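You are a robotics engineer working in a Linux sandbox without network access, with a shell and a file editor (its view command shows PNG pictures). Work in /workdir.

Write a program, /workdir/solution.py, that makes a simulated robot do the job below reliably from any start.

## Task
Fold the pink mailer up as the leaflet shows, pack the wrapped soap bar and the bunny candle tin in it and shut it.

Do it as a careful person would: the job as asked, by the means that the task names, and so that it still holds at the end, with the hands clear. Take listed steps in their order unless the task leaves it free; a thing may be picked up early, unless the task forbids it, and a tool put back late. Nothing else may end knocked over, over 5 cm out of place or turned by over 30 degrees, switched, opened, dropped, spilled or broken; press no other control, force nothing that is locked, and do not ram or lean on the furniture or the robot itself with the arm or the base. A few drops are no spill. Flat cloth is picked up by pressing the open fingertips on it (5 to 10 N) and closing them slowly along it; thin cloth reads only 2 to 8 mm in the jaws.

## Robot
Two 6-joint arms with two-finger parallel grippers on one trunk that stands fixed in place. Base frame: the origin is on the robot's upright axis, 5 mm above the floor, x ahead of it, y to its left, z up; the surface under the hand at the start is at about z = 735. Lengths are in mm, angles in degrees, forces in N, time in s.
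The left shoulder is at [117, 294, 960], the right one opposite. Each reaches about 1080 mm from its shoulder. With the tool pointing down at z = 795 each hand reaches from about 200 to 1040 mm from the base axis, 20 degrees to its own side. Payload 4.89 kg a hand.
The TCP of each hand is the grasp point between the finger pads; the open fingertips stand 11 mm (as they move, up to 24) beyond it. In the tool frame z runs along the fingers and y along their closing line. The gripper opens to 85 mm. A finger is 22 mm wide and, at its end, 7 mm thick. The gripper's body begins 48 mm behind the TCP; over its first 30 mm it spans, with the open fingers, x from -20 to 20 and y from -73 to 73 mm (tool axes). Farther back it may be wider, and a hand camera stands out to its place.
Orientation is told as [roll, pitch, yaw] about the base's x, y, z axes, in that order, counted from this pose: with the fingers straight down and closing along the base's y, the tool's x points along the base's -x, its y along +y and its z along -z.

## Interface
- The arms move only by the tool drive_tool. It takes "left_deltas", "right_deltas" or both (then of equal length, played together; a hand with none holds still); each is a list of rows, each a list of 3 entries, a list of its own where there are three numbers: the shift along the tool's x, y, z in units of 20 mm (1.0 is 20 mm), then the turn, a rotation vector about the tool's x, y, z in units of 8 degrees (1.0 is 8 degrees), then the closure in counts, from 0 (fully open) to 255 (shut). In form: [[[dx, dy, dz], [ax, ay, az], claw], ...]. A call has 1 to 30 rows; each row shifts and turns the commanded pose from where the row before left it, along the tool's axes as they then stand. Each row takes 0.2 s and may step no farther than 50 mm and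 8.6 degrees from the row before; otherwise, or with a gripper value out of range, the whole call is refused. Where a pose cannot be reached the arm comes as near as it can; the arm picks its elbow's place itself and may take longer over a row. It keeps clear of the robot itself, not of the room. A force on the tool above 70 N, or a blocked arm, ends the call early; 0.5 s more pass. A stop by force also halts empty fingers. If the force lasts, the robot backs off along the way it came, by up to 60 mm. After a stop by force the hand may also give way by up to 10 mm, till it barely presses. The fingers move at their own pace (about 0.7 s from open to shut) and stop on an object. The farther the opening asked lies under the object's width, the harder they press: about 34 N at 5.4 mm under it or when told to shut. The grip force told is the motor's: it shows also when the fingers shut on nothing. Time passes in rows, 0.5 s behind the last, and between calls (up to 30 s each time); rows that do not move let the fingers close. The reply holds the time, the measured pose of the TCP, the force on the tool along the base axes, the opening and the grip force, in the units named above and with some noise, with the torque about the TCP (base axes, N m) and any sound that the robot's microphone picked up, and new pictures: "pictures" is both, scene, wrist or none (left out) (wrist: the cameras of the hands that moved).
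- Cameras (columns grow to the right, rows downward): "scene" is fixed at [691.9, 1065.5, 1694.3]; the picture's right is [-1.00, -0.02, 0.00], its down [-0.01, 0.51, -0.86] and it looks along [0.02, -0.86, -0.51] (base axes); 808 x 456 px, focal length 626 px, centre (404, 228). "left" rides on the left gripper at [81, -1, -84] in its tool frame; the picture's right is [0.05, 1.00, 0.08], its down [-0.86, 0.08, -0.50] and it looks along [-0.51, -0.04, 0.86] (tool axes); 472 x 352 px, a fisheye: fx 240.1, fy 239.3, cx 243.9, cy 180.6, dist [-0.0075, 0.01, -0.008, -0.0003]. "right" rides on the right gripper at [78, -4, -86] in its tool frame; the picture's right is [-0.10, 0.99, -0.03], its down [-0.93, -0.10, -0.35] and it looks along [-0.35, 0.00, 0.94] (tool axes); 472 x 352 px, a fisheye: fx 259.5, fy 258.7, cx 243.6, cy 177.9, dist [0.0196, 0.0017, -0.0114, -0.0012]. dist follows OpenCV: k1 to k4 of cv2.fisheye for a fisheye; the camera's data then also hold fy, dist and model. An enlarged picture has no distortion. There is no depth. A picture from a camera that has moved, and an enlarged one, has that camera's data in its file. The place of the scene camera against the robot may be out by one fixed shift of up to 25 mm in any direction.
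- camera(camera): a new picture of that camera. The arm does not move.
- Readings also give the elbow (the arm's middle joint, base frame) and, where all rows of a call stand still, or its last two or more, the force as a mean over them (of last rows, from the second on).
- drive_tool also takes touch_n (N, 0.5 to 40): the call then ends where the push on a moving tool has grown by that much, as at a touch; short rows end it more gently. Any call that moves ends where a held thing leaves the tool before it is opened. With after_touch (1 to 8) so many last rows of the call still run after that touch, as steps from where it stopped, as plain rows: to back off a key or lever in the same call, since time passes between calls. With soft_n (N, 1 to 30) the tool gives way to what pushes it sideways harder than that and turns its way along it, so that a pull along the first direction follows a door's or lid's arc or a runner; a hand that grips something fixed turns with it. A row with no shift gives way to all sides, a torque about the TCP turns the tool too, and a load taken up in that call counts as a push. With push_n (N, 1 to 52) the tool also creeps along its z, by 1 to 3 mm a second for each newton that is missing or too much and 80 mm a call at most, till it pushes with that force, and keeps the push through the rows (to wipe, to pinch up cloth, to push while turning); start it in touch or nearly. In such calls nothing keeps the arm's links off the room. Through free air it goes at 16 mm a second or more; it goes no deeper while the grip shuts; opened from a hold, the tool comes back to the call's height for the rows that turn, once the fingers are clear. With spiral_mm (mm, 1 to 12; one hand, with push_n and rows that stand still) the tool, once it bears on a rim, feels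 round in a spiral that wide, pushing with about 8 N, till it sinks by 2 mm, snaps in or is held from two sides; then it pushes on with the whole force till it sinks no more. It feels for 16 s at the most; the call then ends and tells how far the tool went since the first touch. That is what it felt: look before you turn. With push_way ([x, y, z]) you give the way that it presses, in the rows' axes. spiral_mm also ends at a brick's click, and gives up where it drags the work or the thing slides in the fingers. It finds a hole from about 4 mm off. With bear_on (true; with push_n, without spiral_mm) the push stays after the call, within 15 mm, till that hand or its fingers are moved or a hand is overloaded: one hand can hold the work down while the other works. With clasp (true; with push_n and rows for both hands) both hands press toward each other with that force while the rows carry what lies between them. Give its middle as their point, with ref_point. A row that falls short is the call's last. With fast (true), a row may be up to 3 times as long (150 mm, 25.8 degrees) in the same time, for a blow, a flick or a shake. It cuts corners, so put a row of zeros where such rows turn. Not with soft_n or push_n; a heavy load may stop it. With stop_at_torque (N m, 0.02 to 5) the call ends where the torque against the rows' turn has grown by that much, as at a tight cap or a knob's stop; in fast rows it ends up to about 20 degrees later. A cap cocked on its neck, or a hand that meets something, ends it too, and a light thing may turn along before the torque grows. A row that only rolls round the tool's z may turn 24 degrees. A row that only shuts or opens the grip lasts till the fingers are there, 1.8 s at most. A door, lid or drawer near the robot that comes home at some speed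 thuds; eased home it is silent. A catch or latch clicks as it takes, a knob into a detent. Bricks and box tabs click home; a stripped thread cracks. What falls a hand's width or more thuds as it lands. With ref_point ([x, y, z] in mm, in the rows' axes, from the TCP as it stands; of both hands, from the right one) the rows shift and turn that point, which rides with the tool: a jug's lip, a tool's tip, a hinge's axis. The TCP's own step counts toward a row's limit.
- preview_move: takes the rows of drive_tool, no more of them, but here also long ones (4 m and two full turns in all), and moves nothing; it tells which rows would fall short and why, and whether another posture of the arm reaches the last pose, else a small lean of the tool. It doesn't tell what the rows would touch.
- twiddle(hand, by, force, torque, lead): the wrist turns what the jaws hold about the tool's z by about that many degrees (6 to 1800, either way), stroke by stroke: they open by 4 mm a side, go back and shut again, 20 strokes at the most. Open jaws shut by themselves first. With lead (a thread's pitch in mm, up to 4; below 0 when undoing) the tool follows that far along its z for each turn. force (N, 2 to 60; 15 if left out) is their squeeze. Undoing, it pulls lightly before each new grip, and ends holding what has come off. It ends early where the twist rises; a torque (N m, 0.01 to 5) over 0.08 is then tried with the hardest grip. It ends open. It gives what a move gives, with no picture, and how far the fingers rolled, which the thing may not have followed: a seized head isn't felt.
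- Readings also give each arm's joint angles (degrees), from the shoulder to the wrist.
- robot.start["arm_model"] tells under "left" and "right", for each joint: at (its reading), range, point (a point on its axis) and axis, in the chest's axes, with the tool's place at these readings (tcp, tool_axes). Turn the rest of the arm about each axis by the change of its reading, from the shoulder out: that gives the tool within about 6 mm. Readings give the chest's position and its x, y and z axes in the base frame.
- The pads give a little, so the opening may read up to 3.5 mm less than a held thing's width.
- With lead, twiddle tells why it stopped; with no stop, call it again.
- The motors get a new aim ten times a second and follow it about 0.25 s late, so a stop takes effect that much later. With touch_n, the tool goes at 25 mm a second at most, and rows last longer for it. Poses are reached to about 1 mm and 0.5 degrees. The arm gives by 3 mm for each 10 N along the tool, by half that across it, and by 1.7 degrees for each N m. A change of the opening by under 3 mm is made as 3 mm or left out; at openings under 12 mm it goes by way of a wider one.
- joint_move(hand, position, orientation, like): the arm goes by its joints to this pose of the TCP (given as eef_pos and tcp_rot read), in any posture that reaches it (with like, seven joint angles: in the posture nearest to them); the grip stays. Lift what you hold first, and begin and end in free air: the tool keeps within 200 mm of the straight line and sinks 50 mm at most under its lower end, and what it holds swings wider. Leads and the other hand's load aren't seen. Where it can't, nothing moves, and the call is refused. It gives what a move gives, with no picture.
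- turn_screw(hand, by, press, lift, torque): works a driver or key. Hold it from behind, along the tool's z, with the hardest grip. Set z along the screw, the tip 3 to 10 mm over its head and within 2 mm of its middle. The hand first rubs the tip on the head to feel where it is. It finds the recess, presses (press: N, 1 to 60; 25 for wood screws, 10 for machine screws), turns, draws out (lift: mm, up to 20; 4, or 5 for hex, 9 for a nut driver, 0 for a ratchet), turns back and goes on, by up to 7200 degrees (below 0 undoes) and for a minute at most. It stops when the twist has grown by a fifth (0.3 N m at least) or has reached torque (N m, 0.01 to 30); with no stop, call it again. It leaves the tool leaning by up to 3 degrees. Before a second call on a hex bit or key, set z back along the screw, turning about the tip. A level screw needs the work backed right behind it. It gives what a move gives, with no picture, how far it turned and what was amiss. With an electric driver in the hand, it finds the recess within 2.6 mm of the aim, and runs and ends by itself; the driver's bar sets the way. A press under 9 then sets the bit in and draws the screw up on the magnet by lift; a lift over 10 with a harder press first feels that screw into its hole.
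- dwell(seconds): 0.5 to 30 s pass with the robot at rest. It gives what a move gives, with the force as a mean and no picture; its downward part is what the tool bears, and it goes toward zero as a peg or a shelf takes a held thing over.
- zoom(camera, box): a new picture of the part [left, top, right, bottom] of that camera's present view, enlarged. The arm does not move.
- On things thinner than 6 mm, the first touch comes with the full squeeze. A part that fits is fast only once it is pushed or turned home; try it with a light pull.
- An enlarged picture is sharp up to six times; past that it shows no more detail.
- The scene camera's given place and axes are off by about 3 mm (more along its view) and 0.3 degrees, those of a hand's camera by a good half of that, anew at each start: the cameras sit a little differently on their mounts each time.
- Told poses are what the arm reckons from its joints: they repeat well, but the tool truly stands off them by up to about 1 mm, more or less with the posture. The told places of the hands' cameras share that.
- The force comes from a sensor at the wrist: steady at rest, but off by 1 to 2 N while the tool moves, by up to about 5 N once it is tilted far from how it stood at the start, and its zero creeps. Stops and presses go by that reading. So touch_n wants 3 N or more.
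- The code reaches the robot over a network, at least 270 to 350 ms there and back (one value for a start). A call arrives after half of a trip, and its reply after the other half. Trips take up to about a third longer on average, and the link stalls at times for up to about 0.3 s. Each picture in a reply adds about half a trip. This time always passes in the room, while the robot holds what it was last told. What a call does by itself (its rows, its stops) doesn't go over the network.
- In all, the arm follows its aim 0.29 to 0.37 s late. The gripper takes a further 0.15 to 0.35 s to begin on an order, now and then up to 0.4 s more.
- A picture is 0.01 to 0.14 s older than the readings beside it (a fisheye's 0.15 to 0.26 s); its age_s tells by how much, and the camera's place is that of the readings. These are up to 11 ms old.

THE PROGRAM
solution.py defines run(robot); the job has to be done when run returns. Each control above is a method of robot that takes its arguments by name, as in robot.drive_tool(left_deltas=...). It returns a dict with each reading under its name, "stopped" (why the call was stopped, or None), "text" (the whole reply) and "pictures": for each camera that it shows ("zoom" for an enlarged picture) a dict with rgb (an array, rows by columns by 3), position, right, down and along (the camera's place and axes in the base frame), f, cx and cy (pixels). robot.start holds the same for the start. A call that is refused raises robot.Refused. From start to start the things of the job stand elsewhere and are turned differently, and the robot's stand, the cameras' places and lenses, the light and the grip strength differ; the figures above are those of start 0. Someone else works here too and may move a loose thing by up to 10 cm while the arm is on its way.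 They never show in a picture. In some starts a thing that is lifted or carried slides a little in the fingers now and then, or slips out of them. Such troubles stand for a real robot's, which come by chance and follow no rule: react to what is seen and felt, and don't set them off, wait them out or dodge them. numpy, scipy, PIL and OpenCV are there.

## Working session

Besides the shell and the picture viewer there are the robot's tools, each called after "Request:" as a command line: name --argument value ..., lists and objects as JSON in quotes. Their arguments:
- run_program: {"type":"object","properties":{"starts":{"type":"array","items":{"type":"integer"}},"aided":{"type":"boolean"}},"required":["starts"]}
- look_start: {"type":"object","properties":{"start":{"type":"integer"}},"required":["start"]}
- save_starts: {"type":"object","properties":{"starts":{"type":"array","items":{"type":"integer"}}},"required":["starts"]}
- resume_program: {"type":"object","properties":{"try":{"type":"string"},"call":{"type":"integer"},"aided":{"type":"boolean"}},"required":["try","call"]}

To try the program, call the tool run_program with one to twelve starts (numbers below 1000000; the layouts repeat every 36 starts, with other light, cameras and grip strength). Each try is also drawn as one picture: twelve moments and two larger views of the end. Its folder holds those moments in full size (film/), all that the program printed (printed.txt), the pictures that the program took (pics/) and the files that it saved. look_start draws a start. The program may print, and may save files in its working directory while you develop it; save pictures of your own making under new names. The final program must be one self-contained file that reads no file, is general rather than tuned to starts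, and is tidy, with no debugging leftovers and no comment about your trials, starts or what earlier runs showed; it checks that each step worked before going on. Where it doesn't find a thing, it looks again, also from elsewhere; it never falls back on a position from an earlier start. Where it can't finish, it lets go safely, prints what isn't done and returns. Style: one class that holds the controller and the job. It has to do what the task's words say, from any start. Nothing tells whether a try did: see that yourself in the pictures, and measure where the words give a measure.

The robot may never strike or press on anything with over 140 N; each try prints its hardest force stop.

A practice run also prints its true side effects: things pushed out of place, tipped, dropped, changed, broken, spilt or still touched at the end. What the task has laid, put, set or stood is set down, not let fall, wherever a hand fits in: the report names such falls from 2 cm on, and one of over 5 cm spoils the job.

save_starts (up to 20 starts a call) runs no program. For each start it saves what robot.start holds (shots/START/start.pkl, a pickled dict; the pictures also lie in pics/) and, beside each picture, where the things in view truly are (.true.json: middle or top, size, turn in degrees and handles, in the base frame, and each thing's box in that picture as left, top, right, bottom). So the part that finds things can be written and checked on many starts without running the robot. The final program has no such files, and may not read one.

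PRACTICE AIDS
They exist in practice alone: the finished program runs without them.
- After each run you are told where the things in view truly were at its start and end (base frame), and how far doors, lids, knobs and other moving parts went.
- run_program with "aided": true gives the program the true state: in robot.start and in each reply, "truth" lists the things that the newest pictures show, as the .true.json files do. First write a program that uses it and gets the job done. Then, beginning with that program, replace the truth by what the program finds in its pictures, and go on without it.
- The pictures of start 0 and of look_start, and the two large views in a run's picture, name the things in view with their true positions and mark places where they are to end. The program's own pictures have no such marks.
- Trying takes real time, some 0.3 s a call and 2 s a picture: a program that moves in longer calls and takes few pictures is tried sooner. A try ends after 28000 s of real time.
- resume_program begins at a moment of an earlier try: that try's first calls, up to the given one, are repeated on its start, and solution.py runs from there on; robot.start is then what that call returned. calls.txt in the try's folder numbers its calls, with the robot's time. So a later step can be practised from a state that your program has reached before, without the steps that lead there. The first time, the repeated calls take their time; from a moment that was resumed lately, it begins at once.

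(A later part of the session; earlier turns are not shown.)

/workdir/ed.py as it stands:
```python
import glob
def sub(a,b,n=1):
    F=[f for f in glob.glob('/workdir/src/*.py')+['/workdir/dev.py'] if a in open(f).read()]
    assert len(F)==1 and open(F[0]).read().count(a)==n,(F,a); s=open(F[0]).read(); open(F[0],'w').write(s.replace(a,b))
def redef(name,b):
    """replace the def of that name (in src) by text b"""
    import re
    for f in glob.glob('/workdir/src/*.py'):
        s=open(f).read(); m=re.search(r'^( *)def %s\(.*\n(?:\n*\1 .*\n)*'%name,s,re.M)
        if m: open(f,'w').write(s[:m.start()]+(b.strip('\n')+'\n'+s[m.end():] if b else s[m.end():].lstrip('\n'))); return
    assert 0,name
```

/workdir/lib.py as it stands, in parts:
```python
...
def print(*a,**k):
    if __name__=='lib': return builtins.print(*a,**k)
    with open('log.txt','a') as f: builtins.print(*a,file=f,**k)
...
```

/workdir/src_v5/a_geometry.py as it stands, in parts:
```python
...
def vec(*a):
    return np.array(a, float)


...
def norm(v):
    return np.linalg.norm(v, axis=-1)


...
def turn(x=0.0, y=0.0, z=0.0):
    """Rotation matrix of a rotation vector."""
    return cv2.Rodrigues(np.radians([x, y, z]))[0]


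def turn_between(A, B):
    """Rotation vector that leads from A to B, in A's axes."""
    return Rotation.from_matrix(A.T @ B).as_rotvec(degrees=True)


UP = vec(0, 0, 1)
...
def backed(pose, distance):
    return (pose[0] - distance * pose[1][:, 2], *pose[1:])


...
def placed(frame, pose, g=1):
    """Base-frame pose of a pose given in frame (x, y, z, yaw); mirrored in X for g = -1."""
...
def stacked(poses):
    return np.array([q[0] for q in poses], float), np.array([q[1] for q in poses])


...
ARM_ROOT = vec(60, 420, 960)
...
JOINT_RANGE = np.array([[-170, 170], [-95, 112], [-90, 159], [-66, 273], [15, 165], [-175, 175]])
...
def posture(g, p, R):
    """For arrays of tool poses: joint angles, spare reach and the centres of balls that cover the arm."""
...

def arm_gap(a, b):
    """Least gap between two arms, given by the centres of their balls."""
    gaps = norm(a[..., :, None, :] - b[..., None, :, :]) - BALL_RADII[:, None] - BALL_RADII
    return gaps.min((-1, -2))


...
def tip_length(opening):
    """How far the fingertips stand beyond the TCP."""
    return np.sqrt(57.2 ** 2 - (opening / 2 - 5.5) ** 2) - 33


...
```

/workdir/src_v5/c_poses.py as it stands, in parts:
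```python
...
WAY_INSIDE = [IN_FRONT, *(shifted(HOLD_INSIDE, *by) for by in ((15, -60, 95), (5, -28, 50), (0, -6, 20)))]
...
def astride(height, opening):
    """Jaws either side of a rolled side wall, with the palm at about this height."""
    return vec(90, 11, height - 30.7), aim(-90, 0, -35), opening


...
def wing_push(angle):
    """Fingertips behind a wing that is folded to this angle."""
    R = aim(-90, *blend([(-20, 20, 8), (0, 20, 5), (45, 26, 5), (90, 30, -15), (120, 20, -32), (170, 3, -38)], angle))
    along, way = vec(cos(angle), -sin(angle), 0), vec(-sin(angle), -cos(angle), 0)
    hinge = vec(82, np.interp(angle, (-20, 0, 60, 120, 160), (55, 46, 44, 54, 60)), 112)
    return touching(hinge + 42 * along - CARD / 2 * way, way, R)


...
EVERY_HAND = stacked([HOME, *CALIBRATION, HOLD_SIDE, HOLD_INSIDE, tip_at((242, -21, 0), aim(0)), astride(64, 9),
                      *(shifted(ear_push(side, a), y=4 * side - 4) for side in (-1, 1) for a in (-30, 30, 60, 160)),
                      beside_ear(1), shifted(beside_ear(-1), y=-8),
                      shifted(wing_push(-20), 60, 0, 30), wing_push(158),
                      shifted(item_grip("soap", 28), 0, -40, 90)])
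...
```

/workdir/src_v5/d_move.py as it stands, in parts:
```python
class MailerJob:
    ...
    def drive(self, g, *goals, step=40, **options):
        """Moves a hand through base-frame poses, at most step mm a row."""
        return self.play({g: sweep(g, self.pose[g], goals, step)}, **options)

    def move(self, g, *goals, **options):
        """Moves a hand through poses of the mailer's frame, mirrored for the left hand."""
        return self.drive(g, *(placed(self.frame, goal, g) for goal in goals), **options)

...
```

```bash
cd /workdir && python3 - <<'E'
from ed import *
sub('''def arm_gap(a, b):''','''def unjammed(g, pose):
    """The pose, tipped about the fingertips by the few degrees, if any, that keep the elbow from its stop."""
    p, R, opening = pose
    axis = np.cross(UP, p - ARM_ROOT * (1, -g, 1))
    tips = [turn(*tilt * axis / norm(axis)) @ R for tilt in range(9)]
    poses = [(p + tip_length(opening) * (R - Q)[:, 2], Q, opening) for Q in tips]
    return poses[np.maximum(posture(g, *stacked(poses))[0][:, 2], JOINT_RANGE[2, 1] - 0.5).argmin()]


def arm_gap(a, b):''',1)
sub("return self.drive(g, *(placed(self.frame, goal, g) for goal in goals), **options)","return self.drive(g, *(unjammed(g, placed(self.frame, goal, g)) for goal in goals), **options)",1)
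E
python3 - <<'E'
import glob
exec(''.join(open(f).read() for f in sorted(glob.glob('/workdir/src/*.py'))))
np.set_printoptions(precision=1,suppress=True,linewidth=200)
for fr in ((503,-216,744,-102),(492,-198,744,-98),(480,-216,744,-102)):
    fr=vec(*fr)
    P=[(p,R,0) for p,R in zip(*EVERY_HAND)]+WAY_INSIDE+[wing_push(a) for a in (90,120,135)]+[backed(astride(68,26),90)]
    P=[placed(fr,q,1) for q in P]
    print(posture(1,*stacked(P))[0][:,2]); U=[unjammed(1,q) for q in P]
    print(np.array([norm(turn_between(a[1],b[1])) for a,b in zip(P,U)]).round().astype(int), posture(1,*stacked(U))[0][:,2].max())
E
RETRY=3 ./mk 99
```

```text
[131.6 104.9 118.  120.2 141.5 140.1 144.2 148.5 156.4 160.8 156.7 139.6 113.8 134.1 144.1 142.3 111.5 161.1 115.1 146.5 142.5 143.4 145.8 143.2 140.7 146.6 154.  151.4 154.9]
[0 0 0 0 0 0 0 0 0 4 0 0 0 0 0 0 0 4 0 0 0 0 0 0 0 0 0 0 0] 158.24963566337127
[130.9 105.1 118.4 119.9 140.6 140.4 143.4 148.8 156.9 160.5 156.2 139.7 112.7 133.1 143.3 142.6 110.3 161.5 114.2 146.9 143.3 143.1 146.1 143.5 141.  146.  154.  151.6 155.4]
[0 0 0 0 0 0 0 0 0 3 0 0 0 0 0 0 0 5 0 0 0 0 0 0 0 0 0 0 0] 158.4377817568565
[134.4 108.  120.5 122.8 145.1 143.4 147.7 151.7 159.6 164.7 160.6 143.  117.5 137.6 147.7 145.7 115.2 164.5 118.5 149.7 145.2 145.7 148.7 146.4 144.  149.9 157.6 154.8 158. ]
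[0 0 0 0 0 0 0 0 2 8 4 0 0 0 0 0 0 8 0 0 0 0 0 0 0 0 0 0 0] 158.70587398163912
```

Request:
run_program --starts '[1181,1253]' --aided true

```text
start 1181: the program ran to its end; ended at 878 s after 330 calls; force stops 0; side effects: none; picture: runs/082_start1181/film.png
truly, at the start (base frame, mm): pink mailer middle [504.0, -307.0, 747.0], turned -158.0 degrees; wrapped soap bar middle [804.0, -122.0, 757.0], turned 91.0 degrees; pink mailer inside top [506.0, -311.0, 749.0], turned -158.0 degrees; bunny candle tin middle [394.0, -602.0, 755.0], turned 154.0 degrees; pink mailer right lid wing middle [469.0, -499.0, 747.0], turned to 0.0 degrees (shut 90.0, open 0.0); pink mailer tuck flap middle [596.0, -531.0, 747.0], turned to -0.0 degrees (shut 90.0, open 0.0); pink mailer left front ear middle [577.0, -189.0, 747.0], turned to -0.0 degrees (shut 90.0, open 0.0); pink mailer lid middle [566.0, -459.0, 747.0], turned to -0.0 degrees (shut 90.0, open 0.0); pink mailer right back ear middle [431.0, -425.0, 747.0], turned to 0.0 degrees (shut 90.0, open 0.0); pink mailer front wall middle [473.0, -230.0, 747.0], turned to 0.0 degrees (shut 90.0, open 0.0); pink mailer back wall middle [535.0, -384.0, 747.0], turned to -0.0 degrees (shut 90.0, open 0.0); striped carousel roof middle [646.0, 106.0, 772.0], turned -83.0 degrees; pink mailer left outer wall middle [620.0, -260.0, 747.0], turned to -0.0 degrees (shut 90.0, open 0.0); pink mailer left wall top middle [652.0, -246.0, 747.0], turned to -0.0 degrees (shut 90.0, open 0.0); pink mailer left inner wall middle [683.0, -234.0, 747.0], turned to -0.0 degrees (shut 90.0, open 0.0); pink mailer left lid wing middle [663.0, -419.0, 747.0], turned to 0.0 degrees (shut 90.0, open 0.0)
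truly, at the end (base frame, mm): pink mailer left wall top middle [534.0, -128.0, 810.0], turned to 92.8 degrees (shut 90.0, open 0.0); pink mailer right wall top middle [487.0, -302.0, 810.0], turned to 92.9 degrees (shut 90.0, open 0.0); pink mailer left lid wing middle [533.0, -137.0, 785.0], turned to 92.9 degrees (shut 90.0, open 0.0); pink mailer right lid wing middle [491.0, -294.0, 785.0], turned to 92.9 degrees (shut 90.0, open 0.0); pink mailer left outer wall middle [535.0, -125.0, 779.0], turned to 89.6 degrees (shut 90.0, open 0.0); pink mailer right outer wall middle [486.0, -305.0, 779.0], turned to 89.6 degrees (shut 90.0, open 0.0); pink mailer left inner wall middle [533.0, -132.0, 779.0], turned to 86.5 degrees (shut 90.0, open 0.0); pink mailer right inner wall middle [488.0, -299.0, 779.0], turned to 86.5 degrees (shut 90.0, open 0.0); pink mailer lid middle [511.0, -215.0, 808.0], turned to 91.4 degrees (shut 90.0, open 0.0); pink mailer front wall middle [460.0, -202.0, 779.0], turned to 89.2 degrees (shut 90.0, open 0.0); pink mailer back wall middle [560.0, -228.0, 779.0], turned to 91.2 degrees (shut 90.0, open 0.0); striped carousel roof middle [646.0, 106.0, 772.0], turned -83.0 degrees; flowered carousel column middle [568.0, 278.0, 805.0], turned -102.0 degrees
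truly, parts that move: pink mailer right lid wing turns from 90 (shut) to 0 (open) degrees: 0 at the start, -0.1 to 163.2 on the way, 92.9 at the end; pink mailer tuck flap turns from 90 (shut) to 0 (open) degrees: -0 at the start, -0 to 116.6 on the way, 88.2 at the end; pink mailer left front ear turns from 90 (shut) to 0 (open) degrees: -0 at the start, -29.6 to 160.7 on the way, 89.4 at the end; pink mailer lid turns from 90 (shut) to 0 (open) degrees: -0 at the start, -2.6 to 91.5 on the way, 91.4 at the end; pink mailer right back ear turns from 90 (shut) to 0 (open) degrees: 0 at the start, -31.9 to 157.6 on the way, 89.5 at the end; pink mailer front wall turns from 90 (shut) to 0 (open) degrees: 0 at the start, 0 to 149.2 on the way, 89.2 at the end; pink mailer back wall turns from 90 (shut) to 0 (open) degrees: -0 at the start, -0 to 149.6 on the way, 91.2 at the end; pink mailer left outer wall turns from 90 (shut) to 0 (open) degrees: -0 at the start, -0.1 to 90.5 on the way, 89.6 at the end
Could not move the mailer to a free spot: the soap is not in the jaws.
The mailer is packed and shut.

start 1253: the program ran to its end; ended at 856 s after 303 calls; force stops 0; side effects: none; picture: runs/082_start1253/film.png
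truly, at the start (base frame, mm): pink mailer middle [504.0, -307.0, 747.0], turned -158.0 degrees; wrapped soap bar middle [804.0, -122.0, 757.0], turned 91.0 degrees; pink mailer inside top [506.0, -311.0, 749.0], turned -158.0 degrees; bunny candle tin middle [394.0, -602.0, 755.0], turned 154.0 degrees; pink mailer tuck flap middle [596.0, -531.0, 747.0], turned to -0.0 degrees (shut 90.0, open 0.0); pink mailer right lid wing middle [469.0, -499.0, 747.0], turned to 0.0 degrees (shut 90.0, open 0.0); pink mailer lid middle [566.0, -459.0, 747.0], turned to -0.0 degrees (shut 90.0, open 0.0); pink mailer right back ear middle [431.0, -425.0, 747.0], turned to 0.0 degrees (shut 90.0, open 0.0); pink mailer back wall middle [535.0, -384.0, 747.0], turned to -0.0 degrees (shut 90.0, open 0.0); pink mailer left lid wing middle [663.0, -419.0, 747.0], turned to 0.0 degrees (shut 90.0, open 0.0); striped carousel roof middle [646.0, 106.0, 772.0], turned -83.0 degrees; pink mailer left front ear middle [577.0, -189.0, 747.0], turned to -0.0 degrees (shut 90.0, open 0.0); pink mailer left back ear middle [639.0, -340.0, 747.0], turned to 0.0 degrees (shut 90.0, open 0.0); pink mailer right outer wall middle [388.0, -354.0, 747.0], turned to -0.0 degrees (shut 90.0, open 0.0); pink mailer front wall middle [473.0, -230.0, 747.0], turned to 0.0 degrees (shut 90.0, open 0.0); pink mailer right wall top middle [356.0, -367.0, 747.0], turned to -0.0 degrees (shut 90.0, open 0.0)
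truly, at the end (base frame, mm): pink mailer left wall top middle [511.0, -120.0, 810.0], turned to 93.3 degrees (shut 90.0, open 0.0); pink mailer right wall top middle [485.0, -298.0, 810.0], turned to 93.5 degrees (shut 90.0, open 0.0); pink mailer left lid wing middle [511.0, -129.0, 785.0], turned to 92.1 degrees (shut 90.0, open 0.0); pink mailer right lid wing middle [488.0, -290.0, 785.0], turned to 91.9 degrees (shut 90.0, open 0.0); pink mailer right outer wall middle [485.0, -302.0, 779.0], turned to 89.6 degrees (shut 90.0, open 0.0); pink mailer left outer wall middle [512.0, -116.0, 779.0], turned to 89.6 degrees (shut 90.0, open 0.0); pink mailer left inner wall middle [511.0, -123.0, 779.0], turned to 86.1 degrees (shut 90.0, open 0.0); pink mailer right inner wall middle [486.0, -294.0, 779.0], turned to 85.9 degrees (shut 90.0, open 0.0); pink mailer lid middle [499.0, -209.0, 808.0], turned to 91.4 degrees (shut 90.0, open 0.0); pink mailer front wall middle [447.0, -202.0, 779.0], turned to 89.3 degrees (shut 90.0, open 0.0); pink mailer tuck flap middle [450.0, -202.0, 778.0], turned to 88.2 degrees (shut 90.0, open 0.0); pink mailer back wall middle [549.0, -216.0, 779.0], turned to 91.1 degrees (shut 90.0, open 0.0); striped carousel roof middle [646.0, 106.0, 772.0], turned -83.0 degrees; flowered carousel column middle [568.0, 278.0, 805.0], turned -102.0 degrees
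truly, parts that move: pink mailer tuck flap turns from 90 (shut) to 0 (open) degrees: -0 at the start, -0 to 115.1 on the way, 88.2 at the end; pink mailer right lid wing turns from 90 (shut) to 0 (open) degrees: 0 at the start, 0 to 161.4 on the way, 91.9 at the end; pink mailer lid turns from 90 (shut) to 0 (open) degrees: -0 at the start, -2.3 to 91.5 on the way, 91.4 at the end; pink mailer right back ear turns from 90 (shut) to 0 (open) degrees: 0 at the start, -19.4 to 156 on the way, 89.5 at the end; pink mailer back wall turns from 90 (shut) to 0 (open) degrees: -0 at the start, -0 to 146.2 on the way, 91.1 at the end; pink mailer left lid wing turns from 90 (shut) to 0 (open) degrees: 0 at the start, 0 to 161.6 on the way, 92.1 at the end; pink mailer left front ear turns from 90 (shut) to 0 (open) degrees: -0 at the start, -19.6 to 162.8 on the way, 89.4 at the end; pink mailer left back ear turns from 90 (shut) to 0 (open) degrees: 0 at the start, -19.4 to 156.5 on the way, 89.5 at the end
The mailer is packed and shut.
```

```bash
cd /workdir && for s in 1181 1253; do ./L $s 0 | grep -E "spot|ROOM|GAP|FAIL|!!|END"; ./L $s 6 | head -12; done
```

```text
== 2 move the mailer to a free spot #0 call 24 t60 cpu5 [508.4 -312.8 745.8 202.3]
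 spot -22 [516.1 -223.1 743.8 -102. ] [145. 575.] 1
FAIL 2 RuntimeError('the soap is not in the jaws')
== 2 move the mailer to a free spot #1 call 34 t91 cpu9 [508.4 -312.8 745.8 202.3]
 spot -16 [515.9 -218.9 745.8 -102. ] [280. 575.] 1
#75 curl_tuck:1288 r e[1 -1 1] F[0 0 0] o0 ROOM-19
#76 lift_flap:1197 r e[1 0 3] F[1 -2 6] o0 ROOM-22
#77 lift_flap:1203 r e[1 5 3] F[0 14 3] o0 ROOM-20
#78 lift_flap:1205 r e[2 5 4] F[1 15 5] o0 P@[0.7 -2.2 1.2] y-0.0 t0 tf=36 ROOM-12
#79 lift_flap:1208 r e[1 0 -1] F[0 0 0] o0 tf=15 ROOM-23
#80 lift_flap:1210 r e[1 0 0] F[-1 0 0] o0 ROOM-23
#81 lift_flap:1213 r e[1 1 1] F[-2 4 2] o0 l=2 tf=73 ROOM-12
#82 curl_tuck:1290 r e[0 0 0] F[0 1 0] o85 tf=35 ROOM-20
#91 fold_back_wall:1299 r e[1 -1 -1] F[1 4 0] o0 ROOM-11
#92 fold_back_wall:1300 r e[0 0 0] F[1 5 3] o0 bw=86 l=11 tf=40 ROOM-1
#96 hold:746 l e[0 -1 0] F[0 0 0] o85 ROOM-16
#97 hold:748 l e[0 0 13] F[-1 -4 29] o86 ROOM-16
#98 hold:753 l e[0 1 20] F[1 -3 45] o86 ROOM-16
#106 rise:721 l e[0 -1 0] F[1 1 -1] o85 ROOM-16
#111 hold:746 l e[0 -1 1] F[0 0 -1] o85 ROOM-17
#112 hold:748 l e[0 0 13] F[0 -7 30] o86 ROOM-17
#113 hold:753 l e[0 2 20] F[1 -3 42] o86 ROOM-17
#125 rise:721 l e[0 -1 1] F[1 1 -1] o85 ROOM-16
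#193 lift_flap:1203 l e[-3 0 3] F[-11 0 6] o0 ROOM-1
END t877 P@[0.2 -1.1 1.2] y0.1 t0 lbe=90 lfe=89 liw=86 llw=93 low=90 lwt=93 l=91 rbe=90 rfe=89 riw=86 rlw=93 row=90 rwt=93
## /workdir/runs/082_start1181
== 6 fold the right ears in #0 call 109 t285 cpu22 [510. -215.4 745.8 -103.2]
#111 hold:746 l e[0 -1 1] F[0 0 -1] o85 ROOM-17
#112 hold:748 l e[0 0 13] F[0 -7 30] o86 ROOM-17
#113 hold:753 l e[0 2 20] F[1 -3 42] o86 ROOM-17
 scan bk 88.74320079318582
 fit#114 n1 q0.90 bk:89 ft:84 | P@[0.5 0.3 1.2] y0.1 t0 bw=88 fw=82 lbe=-14 lfe=-13 tf=35
 scan bk 88.73680127917001
 fit#114 n1 q0.89 bk:89 ft:84 | P@[0.5 0.3 1.2] y0.1 t0 bw=88 fw=82 lbe=-14 lfe=-13 tf=35
#118 fold_ears:1328 r e[-1 0 0] F[-2 0 0] o0 bw=82 rbe=158 
#119 fold_ears:1329 r e[-1 0 0] F[-2 1 0] o0 rbe=90 
#122 fold_ears:1328 r e[-1 0 0] F[0 1 0] o0 fw=85 rfe=160 
== 2 move the mailer to a free spot #0 call 25 t63 cpu5 [507.6 -309.5 745.2 202. ]
 spot -25 [506.3 -202.7 745.3 -98. ] [85. 590.] 1
#36 rise:721 r e[0 0 0] F[0 0 0] o74 ROOM-5
#69 curl_tuck:1288 r e[1 0 -1] F[0 0 1] o0 ROOM-10
#70 lift_flap:1197 r e[1 0 4] F[0 -4 9] o0 ROOM-14
#71 lift_flap:1203 r e[1 5 3] F[-1 14 4] o0 ROOM-11
#72 lift_flap:1205 r e[2 4 3] F[2 13 4] o0 P@[0. -4.4 1.8] y-0.3 t0 tf=35 ROOM-1
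#73 lift_flap:1208 r e[1 0 0] F[0 0 0] o0 P@[0.6 -1.3 1.8] y-0.3 t0 tf=14 ROOM-15
#74 lift_flap:1210 r e[1 0 0] F[0 0 0] o0 ROOM-14
#75 lift_flap:1213 r e[1 1 1] F[1 4 2] o0 l=2 tf=73 ROOM-2
#76 curl_tuck:1290 r e[1 0 0] F[0 0 0] o85 tf=35 ROOM-11
#84 fold_back_wall:1299 r e[1 0 -1] F[2 0 0] o0 ROOM-19
#85 fold_back_wall:1300 r e[1 0 0] F[0 2 2] o0 bw=87 l=10 tf=40 ROOM-1
#89 hold:746 l e[0 -1 -1] F[-1 0 -1] o85 ROOM-5
#90 hold:748 l e[0 0 14] F[0 -4 32] o86 ROOM-2
#91 hold:753 l e[0 1 19] F[-1 -4 45] o86 ROOM-1
#99 rise:721 l e[0 -1 0] F[0 0 -2] o85 ROOM-1
#104 hold:746 l e[-1 -1 0] F[0 0 -1] o85 ROOM-5
#105 hold:748 l e[0 0 13] F[0 -5 29] o86 ROOM-2
#106 hold:753 l e[0 2 20] F[0 -2 44] o86 ROOM-1
#118 rise:721 l e[0 -1 0] F[0 0 -2] o85 ROOM0
#129 fold_ears:1328 l e[0 0 0] F[-1 0 0] o0 lbe=156 ROOM-21
END t854 P@[-0.6 -0.5 1.8] y-0.1 t0 lfe=89 liw=86 llw=92 low=90 lwt=93 l=91 rbe=90 rfe=89 riw=86 rlw=92 row=90 rwt=94
## /workdir/runs/082_start1253
== 6 fold the right ears in #0 call 102 t283 cpu17 [502.1 -207.2 745.2 -98.4]
#104 hold:746 l e[-1 -1 0] F[0 0 -1] o85 ROOM-5
#105 hold:748 l e[0 0 13] F[0 -5 29] o86 ROOM-2
#106 hold:753 l e[0 2 20] F[0 -2 44] o86 ROOM-1
 scan bk 86.57440264399015
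 fit#107 n1 q0.85 bk:87 ft:90 | P@[-0.3 0.9 1.8] y0.1 t0 bw=86 fw=86 lbe=-6 lfe=-6 tf=35
 scan bk 86.66227264650627
 fit#107 n1 q0.84 bk:87 ft:90 | P@[-0.3 0.8 1.8] y0.1 t0 bw=86 fw=86 lbe=-6 lfe=-6 tf=35
#111 fold_ears:1328 r e[1 0 0] F[1 -1 0] o0 bw=81 rbe=156 
#112 fold_ears:1329 r e[0 0 0] F[0 -1 0] o0 rbe=88 
#115 fold_ears:1328 r e[0 0 0] F[1 1 0] o0 fw=84 rfe=161 
```

```bash
cd /workdir && ./mk final; cp solution.py final_v6.py; rm -rf src_v6; cp -r src src_v6; awk 'length>120' solution.py | head
```

```text
(no output)
```

Request:
run_program --starts '[1289,1157,1158,1159,1160,1161,1162,1163,1164,1165,1166,1167]'

```text
start 1289: the program ran to its end; ended at 848 s after 319 calls; force stops 0; side effects: none; picture: runs/083_start1289/film.png
truly, at the start (base frame, mm): pink mailer middle [504.0, -307.0, 747.0], turned -158.0 degrees; wrapped soap bar middle [804.0, -122.0, 757.0], turned 91.0 degrees; pink mailer inside top [506.0, -311.0, 749.0], turned -158.0 degrees; bunny candle tin middle [394.0, -602.0, 755.0], turned 154.0 degrees; striped carousel roof middle [646.0, 106.0, 772.0], turned -83.0 degrees; pink mailer left front ear middle [577.0, -189.0, 747.0], turned to -0.0 degrees (shut 90.0, open 0.0); flowered carousel column middle [568.0, 278.0, 805.0], turned -102.0 degrees; pink mailer front wall middle [473.0, -230.0, 747.0], turned to 0.0 degrees (shut 90.0, open 0.0); pink mailer left wall top middle [652.0, -246.0, 747.0], turned to -0.0 degrees (shut 90.0, open 0.0); pink mailer left inner wall middle [683.0, -234.0, 747.0], turned to -0.0 degrees (shut 90.0, open 0.0); pink mailer left outer wall middle [620.0, -260.0, 747.0], turned to -0.0 degrees (shut 90.0, open 0.0); pink mailer right inner wall middle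 [325.0, -380.0, 747.0], turned to -0.0 degrees (shut 90.0, open 0.0); pink mailer right front ear middle [369.0, -274.0, 747.0], turned to -0.0 degrees (shut 90.0, open 0.0)
truly, at the end (base frame, mm): pink mailer right wall top middle [496.0, -287.0, 810.0], turned to 93.0 degrees (shut 90.0, open 0.0); pink mailer left wall top middle [510.0, -108.0, 810.0], turned to 93.0 degrees (shut 90.0, open 0.0); pink mailer right lid wing middle [498.0, -278.0, 785.0], turned to 93.3 degrees (shut 90.0, open 0.0); pink mailer left lid wing middle [511.0, -117.0, 785.0], turned to 92.8 degrees (shut 90.0, open 0.0); pink mailer right outer wall middle [496.0, -291.0, 779.0], turned to 89.6 degrees (shut 90.0, open 0.0); pink mailer left outer wall middle [511.0, -104.0, 779.0], turned to 89.6 degrees (shut 90.0, open 0.0); pink mailer right inner wall middle [497.0, -284.0, 779.0], turned to 86.4 degrees (shut 90.0, open 0.0); pink mailer left inner wall middle [510.0, -111.0, 779.0], turned to 86.4 degrees (shut 90.0, open 0.0); pink mailer lid middle [504.0, -198.0, 808.0], turned to 91.4 degrees (shut 90.0, open 0.0); pink mailer front wall middle [452.0, -193.0, 779.0], turned to 89.2 degrees (shut 90.0, open 0.0); pink mailer back wall middle [554.0, -201.0, 779.0], turned to 91.2 degrees (shut 90.0, open 0.0); striped carousel roof middle [646.0, 106.0, 772.0], turned -83.0 degrees; flowered carousel column middle [568.0, 278.0, 805.0], turned -102.0 degrees
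truly, parts that move: pink mailer left front ear turns from 90 (shut) to 0 (open) degrees: -0 at the start, -52.7 to 159.6 on the way, 89.4 at the end; pink mailer front wall turns from 90 (shut) to 0 (open) degrees: 0 at the start, 0 to 154.8 on the way, 89.2 at the end; pink mailer left wall top turns from 90 (shut) to 0 (open) degrees: -0 at the start, -0.7 to 94.1 on the way, 93 at the end; pink mailer left inner wall turns from 90 (shut) to 0 (open) degrees: -0 at the start, -0 to 132.8 on the way, 86.4 at the end; pink mailer left outer wall turns from 90 (shut) to 0 (open) degrees: -0 at the start, -0.1 to 90.5 on the way, 89.6 at the end; pink mailer right inner wall turns from 90 (shut) to 0 (open) degrees: -0 at the start, -0 to 133.4 on the way, 86.4 at the end; pink mailer right front ear turns from 90 (shut) to 0 (open) degrees: -0 at the start, -52.7 to 159 on the way, 89.4 at the end; pink mailer right outer wall turns from 90 (shut) to 0 (open) degrees: -0 at the start, -0 to 90.5 on the way, 89.6 at the end
The mailer is packed and shut.

start 1157: the program ran to its end; ended at 866 s after 324 calls; force stops 0; side effects: none; picture: runs/083_start1157/film.png
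truly, at the start (base frame, mm): pink mailer middle [613.0, -254.0, 746.0], turned -18.0 degrees; wrapped soap bar middle [658.0, 157.0, 756.0], turned 62.0 degrees; pink mailer inside top [614.0, -250.0, 748.0], turned -18.0 degrees; bunny candle tin middle [596.0, -501.0, 753.0], turned -140.0 degrees; pink mailer left lid wing middle [564.0, -65.0, 746.0], turned to 0.0 degrees (shut 90.0, open 0.0); pink mailer tuck flap middle [688.0, -24.0, 746.0], turned to -0.0 degrees (shut 90.0, open 0.0); pink mailer lid middle [664.0, -98.0, 746.0], turned to -0.0 degrees (shut 90.0, open 0.0); pink mailer front wall middle [587.0, -333.0, 746.0], turned to 0.0 degrees (shut 90.0, open 0.0); pink mailer left back ear middle [531.0, -142.0, 746.0], turned to 0.0 degrees (shut 90.0, open 0.0); pink mailer left front ear middle [480.0, -297.0, 746.0], turned to -0.0 degrees (shut 90.0, open 0.0); pink mailer back wall middle [639.0, -175.0, 746.0], turned to -0.0 degrees (shut 90.0, open 0.0); pink mailer right front ear middle [694.0, -367.0, 746.0], turned to -0.0 degrees (shut 90.0, open 0.0); pink mailer left outer wall middle [494.0, -215.0, 746.0], turned to -0.0 degrees (shut 90.0, open 0.0); pink mailer left wall top middle [461.0, -204.0, 746.0], turned to -0.0 degrees (shut 90.0, open 0.0); pink mailer left inner wall middle [429.0, -194.0, 746.0], turned to -0.0 degrees (shut 90.0, open 0.0); pink mailer right lid wing middle [764.0, -131.0, 746.0], turned to 0.0 degrees (shut 90.0, open 0.0)
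truly, at the end (base frame, mm): pink mailer right wall top middle [507.0, -218.0, 809.0], turned to 92.8 degrees (shut 90.0, open 0.0); pink mailer left wall top middle [513.0, -37.0, 809.0], turned to 93.0 degrees (shut 90.0, open 0.0); pink mailer right lid wing middle [509.0, -209.0, 784.0], turned to 92.1 degrees (shut 90.0, open 0.0); pink mailer left lid wing middle [515.0, -47.0, 784.0], turned to 92.3 degrees (shut 90.0, open 0.0); pink mailer right outer wall middle [507.0, -221.0, 778.0], turned to 89.6 degrees (shut 90.0, open 0.0); pink mailer left outer wall middle [513.0, -34.0, 778.0], turned to 89.6 degrees (shut 90.0, open 0.0); pink mailer right inner wall middle [508.0, -214.0, 778.0], turned to 86.5 degrees (shut 90.0, open 0.0); pink mailer left inner wall middle [513.0, -41.0, 778.0], turned to 86.4 degrees (shut 90.0, open 0.0); pink mailer lid middle [511.0, -128.0, 807.0], turned to 91.4 degrees (shut 90.0, open 0.0); pink mailer front wall middle [458.0, -126.0, 778.0], turned to 89.2 degrees (shut 90.0, open 0.0); pink mailer back wall middle [561.0, -129.0, 778.0], turned to 91.2 degrees (shut 90.0, open 0.0); striped carousel roof middle [634.0, 297.0, 768.0], turned -76.0 degrees
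truly, parts that move: pink mailer left lid wing turns from 90 (shut) to 0 (open) degrees: 0 at the start, 0 to 162.1 on the way, 92.3 at the end; pink mailer tuck flap turns from 90 (shut) to 0 (open) degrees: -0 at the start, -0 to 115.9 on the way, 88.2 at the end; pink mailer lid turns from 90 (shut) to 0 (open) degrees: -0 at the start, -2.6 to 91.5 on the way, 91.4 at the end; pink mailer front wall turns from 90 (shut) to 0 (open) degrees: 0 at the start, 0 to 151.9 on the way, 89.2 at the end; pink mailer left back ear turns from 90 (shut) to 0 (open) degrees: 0 at the start, -36.5 to 157 on the way, 89.5 at the end; pink mailer left front ear turns from 90 (shut) to 0 (open) degrees: -0 at the start, -40.4 to 159.6 on the way, 89.4 at the end; pink mailer back wall turns from 90 (shut) to 0 (open) degrees: -0 at the start, -0 to 150.7 on the way, 91.2 at the end; pink mailer right front ear turns from 90 (shut) to 0 (open) degrees: -0 at the start, -40.4 to 158.3 on the way, 89.4 at the end
Could not pack the tin: the tin is not in the jaws.
The mailer is packed and shut.

start 1158: the program ran to its end; ended at 809 s after 309 calls; force stops 0; side effects: none; picture: runs/083_start1158/film.png
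truly, at the start (base frame, mm): pink mailer middle [611.0, -351.0, 736.0], turned -37.0 degrees; wrapped soap bar middle [779.0, 8.0, 745.0], turned 62.0 degrees; pink mailer inside top [613.0, -347.0, 737.0], turned -37.0 degrees; bunny candle tin middle [527.0, -532.0, 744.0], turned -59.0 degrees; pink mailer left lid wing middle [626.0, -156.0, 736.0], turned to 0.0 degrees (shut 90.0, open 0.0); pink mailer left front ear middle [472.0, -348.0, 736.0], turned to -0.0 degrees (shut 90.0, open 0.0); pink mailer front wall middle [561.0, -417.0, 736.0], turned to 0.0 degrees (shut 90.0, open 0.0); pink mailer left back ear middle [570.0, -218.0, 736.0], turned to 0.0 degrees (shut 90.0, open 0.0); pink mailer left inner wall middle [456.0, -234.0, 736.0], turned to -0.0 degrees (shut 90.0, open 0.0); pink mailer left wall top middle [484.0, -254.0, 736.0], turned to -0.0 degrees (shut 90.0, open 0.0); pink mailer right front ear middle [652.0, -483.0, 736.0], turned to -0.0 degrees (shut 90.0, open 0.0); pink mailer tuck flap middle [757.0, -157.0, 736.0], turned to -0.0 degrees (shut 90.0, open 0.0); pink mailer lid middle [710.0, -219.0, 736.0], turned to -0.0 degrees (shut 90.0, open 0.0); pink mailer left outer wall middle [511.0, -275.0, 736.0], turned to -0.0 degrees (shut 90.0, open 0.0); pink mailer back wall middle [661.0, -284.0, 736.0], turned to -0.0 degrees (shut 90.0, open 0.0); pink mailer right outer wall middle [711.0, -426.0, 736.0], turned to -0.0 degrees (shut 90.0, open 0.0)
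truly, at the end (base frame, mm): pink mailer middle [496.0, -114.0, 736.0], turned -107.0 degrees; pink mailer right wall top middle [471.0, -200.0, 799.0], turned to 93.1 degrees (shut 90.0, open 0.0); pink mailer left wall top middle [522.0, -27.0, 799.0], turned to 93.5 degrees (shut 90.0, open 0.0); pink mailer right lid wing middle [475.0, -192.0, 773.0], turned to 92.5 degrees (shut 90.0, open 0.0); pink mailer left lid wing middle [521.0, -36.0, 773.0], turned to 91.5 degrees (shut 90.0, open 0.0); pink mailer right outer wall middle [470.0, -203.0, 767.0], turned to 89.6 degrees (shut 90.0, open 0.0); pink mailer left outer wall middle [523.0, -24.0, 767.0], turned to 89.6 degrees (shut 90.0, open 0.0); pink mailer right inner wall middle [472.0, -197.0, 768.0], turned to 86.2 degrees (shut 90.0, open 0.0); pink mailer left inner wall middle [521.0, -31.0, 768.0], turned to 85.8 degrees (shut 90.0, open 0.0); pink mailer lid middle [497.0, -114.0, 796.0], turned to 91.4 degrees (shut 90.0, open 0.0); pink mailer front wall middle [447.0, -99.0, 767.0], turned to 89.2 degrees (shut 90.0, open 0.0); pink mailer tuck flap middle [450.0, -100.0, 766.0], turned to 88.1 degrees (shut 90.0, open 0.0); pink mailer back wall middle [545.0, -128.0, 767.0], turned to 91.2 degrees (shut 90.0, open 0.0); striped carousel roof middle [679.0, 293.0, 760.0], turned -154.0 degrees; flowered carousel column middle [584.0, 392.0, 793.0], turned -54.0 degrees
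truly, parts that move: pink mailer left lid wing turns from 90 (shut) to 0 (open) degrees: 0 at the start, 0 to 161.1 on the way, 91.5 at the end; pink mailer left front ear turns from 90 (shut) to 0 (open) degrees: -0 at the start, -57.8 to 159 on the way, 89.4 at the end; pink mailer front wall turns from 90 (shut) to 0 (open) degrees: 0 at the start, 0 to 156.3 on the way, 89.2 at the end; pink mailer left back ear turns from 90 (shut) to 0 (open) degrees: 0 at the start, -45.7 to 156.3 on the way, 89.5 at the end; pink mailer left inner wall turns from 90 (shut) to 0 (open) degrees: -0 at the start, -0 to 135.6 on the way, 85.8 at the end; pink mailer left wall top turns from 90 (shut) to 0 (open) degrees: -0 at the start, -0.8 to 94.5 on the way, 93.5 at the end; pink mailer right front ear turns from 90 (shut) to 0 (open) degrees: -0 at the start, -57.8 to 160.6 on the way, 89.4 at the end; pink mailer tuck flap turns from 90 (shut) to 0 (open) degrees: -0 at the start, -0 to 115 on the way, 88.1 at the end
The mailer is packed and shut.

start 1159: the program ran to its end; ended at 816 s after 306 calls; force stops 0; side effects: none; picture: runs/083_start1159/film.png
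truly, at the start (base frame, mm): pink mailer middle [807.0, -132.0, 735.0], turned -179.0 degrees; wrapped soap bar middle [817.0, -552.0, 744.0], turned 111.0 degrees; pink mailer inside top [807.0, -136.0, 737.0], turned -179.0 degrees; bunny candle tin middle [796.0, 68.0, 742.0], turned 131.0 degrees; pink mailer right front ear middle [694.0, -52.0, 735.0], turned to -0.0 degrees (shut 90.0, open 0.0); pink mailer right inner wall middle [614.0, -134.0, 735.0], turned to -0.0 degrees (shut 90.0, open 0.0); pink mailer right wall top middle [648.0, -134.0, 735.0], turned to -0.0 degrees (shut 90.0, open 0.0); pink mailer right outer wall middle [682.0, -133.0, 735.0], turned to -0.0 degrees (shut 90.0, open 0.0); striped carousel roof middle [756.0, 221.0, 759.0], turned -120.0 degrees; pink mailer front wall middle [806.0, -49.0, 735.0], turned to 0.0 degrees (shut 90.0, open 0.0); flowered carousel column middle [714.0, 340.0, 786.0], turned -86.0 degrees; pink mailer right lid wing middle [705.0, -297.0, 735.0], turned to 0.0 degrees (shut 90.0, open 0.0); pink mailer right back ear middle [696.0, -215.0, 735.0], turned to 0.0 degrees (shut 90.0, open 0.0)
truly, at the end (base frame, mm): pink mailer right wall top middle [548.0, -271.0, 798.0], turned to 91.7 degrees (shut 90.0, open 0.0); pink mailer left wall top middle [554.0, -90.0, 798.0], turned to 93.4 degrees (shut 90.0, open 0.0); pink mailer right lid wing middle [550.0, -261.0, 773.0], turned to 92.6 degrees (shut 90.0, open 0.0); pink mailer left lid wing middle [555.0, -100.0, 773.0], turned to 92.7 degrees (shut 90.0, open 0.0); pink mailer right outer wall middle [548.0, -274.0, 767.0], turned to 89.6 degrees (shut 90.0, open 0.0); pink mailer left outer wall middle [554.0, -87.0, 767.0], turned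 to 89.6 degrees (shut 90.0, open 0.0); pink mailer right inner wall middle [548.0, -267.0, 768.0], turned to 87.6 degrees (shut 90.0, open 0.0); pink mailer left inner wall middle [554.0, -94.0, 767.0], turned to 85.9 degrees (shut 90.0, open 0.0); pink mailer lid middle [551.0, -181.0, 796.0], turned to 91.4 degrees (shut 90.0, open 0.0); pink mailer front wall middle [499.0, -179.0, 767.0], turned to 89.2 degrees (shut 90.0, open 0.0); pink mailer back wall middle [602.0, -182.0, 767.0], turned to 91.2 degrees (shut 90.0, open 0.0); striped carousel roof middle [756.0, 221.0, 759.0], turned -120.0 degrees
truly, parts that move: pink mailer right front ear turns from 90 (shut) to 0 (open) degrees: -0 at the start, -28 to 163.8 on the way, 89.4 at the end; pink mailer right inner wall turns from 90 (shut) to 0 (open) degrees: -0 at the start, -0 to 139.5 on the way, 87.6 at the end; pink mailer right wall top turns from 90 (shut) to 0 (open) degrees: -0 at the start, -0.8 to 94.9 on the way, 91.7 at the end; pink mailer right outer wall turns from 90 (shut) to 0 (open) degrees: -0 at the start, -0.1 to 90.4 on the way, 89.6 at the end; pink mailer front wall turns from 90 (shut) to 0 (open) degrees: 0 at the start, 0 to 148.7 on the way, 89.2 at the end; pink mailer right lid wing turns from 90 (shut) to 0 (open) degrees: 0 at the start, 0 to 162.8 on the way, 92.6 at the end; pink mailer right back ear turns from 90 (shut) to 0 (open) degrees: 0 at the start, -29.2 to 156.9 on the way, 89.4 at the end; pink mailer back wall turns from 90 (shut) to 0 (open) degrees: -0 at the start, -0 to 148.9 on the way, 91.2 at the end
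The mailer is packed and shut.

start 1160: the program ran to its end; ended at 824 s after 311 calls; force stops 0; side effects: none; picture: runs/083_start1160/film.png
truly, at the start (base frame, mm): pink mailer middle [691.0, -68.0, 745.0], turned -45.0 degrees; wrapped soap bar middle [870.0, -388.0, 754.0], turned -72.0 degrees; pink mailer inside top [694.0, -65.0, 747.0], turned -45.0 degrees; bunny candle tin middle [856.0, 205.0, 753.0], turned 110.0 degrees; striped carousel roof middle [718.0, 357.0, 768.0], turned -40.0 degrees; pink mailer left lid wing middle [732.0, 122.0, 745.0], turned to 0.0 degrees (shut 90.0, open 0.0); pink mailer right front ear middle [713.0, -205.0, 745.0], turned to -0.0 degrees (shut 90.0, open 0.0); pink mailer left back ear middle [669.0, 69.0, 745.0], turned to 0.0 degrees (shut 90.0, open 0.0); pink mailer front wall middle [632.0, -127.0, 745.0], turned to 0.0 degrees (shut 90.0, open 0.0); pink mailer tuck flap middle [862.0, 103.0, 745.0], turned to -0.0 degrees (shut 90.0, open 0.0); flowered carousel column middle [625.0, 536.0, 795.0], turned -35.0 degrees; carousel ceiling plate middle [875.0, 435.0, 756.0], turned -70.0 degrees; pink mailer lid middle [807.0, 48.0, 745.0], turned to -0.0 degrees (shut 90.0, open 0.0); pink mailer left inner wall middle [554.0, 69.0, 745.0], turned to -0.0 degrees (shut 90.0, open 0.0); pink mailer right outer wall middle [779.0, -157.0, 745.0], turned to -0.0 degrees (shut 90.0, open 0.0); pink mailer left wall top middle [578.0, 45.0, 745.0], turned to -0.0 degrees (shut 90.0, open 0.0)
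truly, at the end (base frame, mm): pink mailer right wall top middle [538.0, -137.0, 808.0], turned to 92.4 degrees (shut 90.0, open 0.0); pink mailer left wall top middle [516.0, 42.0, 808.0], turned to 93.0 degrees (shut 90.0, open 0.0); pink mailer right lid wing middle [539.0, -128.0, 783.0], turned to 91.3 degrees (shut 90.0, open 0.0); pink mailer left lid wing middle [519.0, 33.0, 783.0], turned to 91.7 degrees (shut 90.0, open 0.0); pink mailer right outer wall middle [539.0, -140.0, 777.0], turned to 89.6 degrees (shut 90.0, open 0.0); pink mailer left outer wall middle [516.0, 45.0, 777.0], turned to 89.6 degrees (shut 90.0, open 0.0); pink mailer right inner wall middle [538.0, -133.0, 777.0], turned to 87.0 degrees (shut 90.0, open 0.0); pink mailer left inner wall middle [517.0, 38.0, 777.0], turned to 86.3 degrees (shut 90.0, open 0.0); pink mailer lid middle [528.0, -47.0, 806.0], turned to 91.4 degrees (shut 90.0, open 0.0); pink mailer front wall middle [476.0, -54.0, 777.0], turned to 89.3 degrees (shut 90.0, open 0.0); pink mailer back wall middle [578.0, -41.0, 777.0], turned to 91.1 degrees (shut 90.0, open 0.0); striped carousel roof middle [718.0, 357.0, 768.0], turned -40.0 degrees
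truly, parts that move: pink mailer left lid wing turns from 90 (shut) to 0 (open) degrees: 0 at the start, 0 to 161.4 on the way, 91.7 at the end; pink mailer right front ear turns from 90 (shut) to 0 (open) degrees: -0 at the start, -22.8 to 160.5 on the way, 89.4 at the end; pink mailer left back ear turns from 90 (shut) to 0 (open) degrees: 0 at the start, -20.6 to 156.5 on the way, 89.5 at the end; pink mailer front wall turns from 90 (shut) to 0 (open) degrees: 0 at the start, 0 to 147.6 on the way, 89.3 at the end; pink mailer tuck flap turns from 90 (shut) to 0 (open) degrees: -0 at the start, -0 to 113.2 on the way, 88.1 at the end; pink mailer lid turns from 90 (shut) to 0 (open) degrees: -0 at the start, -2.5 to 91.5 on the way, 91.4 at the end; pink mailer left inner wall turns from 90 (shut) to 0 (open) degrees: -0 at the start, -0 to 130.9 on the way, 86.3 at the end; pink mailer right outer wall turns from 90 (shut) to 0 (open) degrees: -0 at the start, -0 to 90.4 on the way, 89.6 at the end
The mailer is packed and shut.

start 1161: the program ran to its end; ended at 1002 s after 375 calls; force stops 0; side effects: none; picture: runs/083_start1161/film.png
truly, at the start (base frame, mm): pink mailer middle [738.0, -14.0, 741.0], turned -67.0 degrees; wrapped soap bar middle [981.0, -129.0, 750.0], turned 159.0 degrees; pink mailer inside top [742.0, -12.0, 743.0], turned -67.0 degrees; bunny candle tin middle [646.0, 287.0, 749.0], turned -103.0 degrees; pink mailer left inner wall middle [663.0, 165.0, 741.0], turned to -0.0 degrees (shut 90.0, open 0.0); pink mailer left wall top middle [676.0, 134.0, 741.0], turned to -0.0 degrees (shut 90.0, open 0.0); striped carousel roof middle [631.0, 469.0, 763.0], turned -71.0 degrees; pink mailer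 right front ear middle [707.0, -149.0, 741.0], turned to -0.0 degrees (shut 90.0, open 0.0); pink mailer left outer wall middle [690.0, 102.0, 741.0], turned to -0.0 degrees (shut 90.0, open 0.0); pink mailer right inner wall middle [813.0, -192.0, 741.0], turned to -0.0 degrees (shut 90.0, open 0.0); pink mailer left front ear middle [619.0, 58.0, 741.0], turned to -0.0 degrees (shut 90.0, open 0.0); pink mailer right wall top middle [800.0, -161.0, 741.0], turned to -0.0 degrees (shut 90.0, open 0.0); pink mailer left back ear middle [770.0, 122.0, 741.0], turned to 0.0 degrees (shut 90.0, open 0.0); pink mailer right outer wall middle [787.0, -129.0, 741.0], turned to -0.0 degrees (shut 90.0, open 0.0); flowered carousel column middle [543.0, 578.0, 791.0], turned -125.0 degrees; pink mailer front wall middle [662.0, -46.0, 741.0], turned to 0.0 degrees (shut 90.0, open 0.0)
truly, at the end (base frame, mm): pink mailer right wall top middle [498.0, -102.0, 804.0], turned to 92.5 degrees (shut 90.0, open 0.0); pink mailer left wall top middle [464.0, 75.0, 804.0], turned to 93.9 degrees (shut 90.0, open 0.0); pink mailer right lid wing middle [498.0, -92.0, 779.0], turned to 92.5 degrees (shut 90.0, open 0.0); pink mailer left lid wing middle [467.0, 66.0, 779.0], turned to 93.2 degrees (shut 90.0, open 0.0); pink mailer right outer wall middle [498.0, -105.0, 773.0], turned to 89.6 degrees (shut 90.0, open 0.0); pink mailer left outer wall middle [463.0, 79.0, 773.0], turned to 89.6 degrees (shut 90.0, open 0.0); pink mailer right inner wall middle [497.0, -98.0, 773.0], turned to 86.8 degrees (shut 90.0, open 0.0); pink mailer left inner wall middle [465.0, 72.0, 773.0], turned to 85.5 degrees (shut 90.0, open 0.0); pink mailer lid middle [481.0, -13.0, 802.0], turned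 to 91.4 degrees (shut 90.0, open 0.0); pink mailer front wall middle [430.0, -23.0, 773.0], turned to 89.2 degrees (shut 90.0, open 0.0); pink mailer back wall middle [531.0, -4.0, 773.0], turned to 91.2 degrees (shut 90.0, open 0.0)
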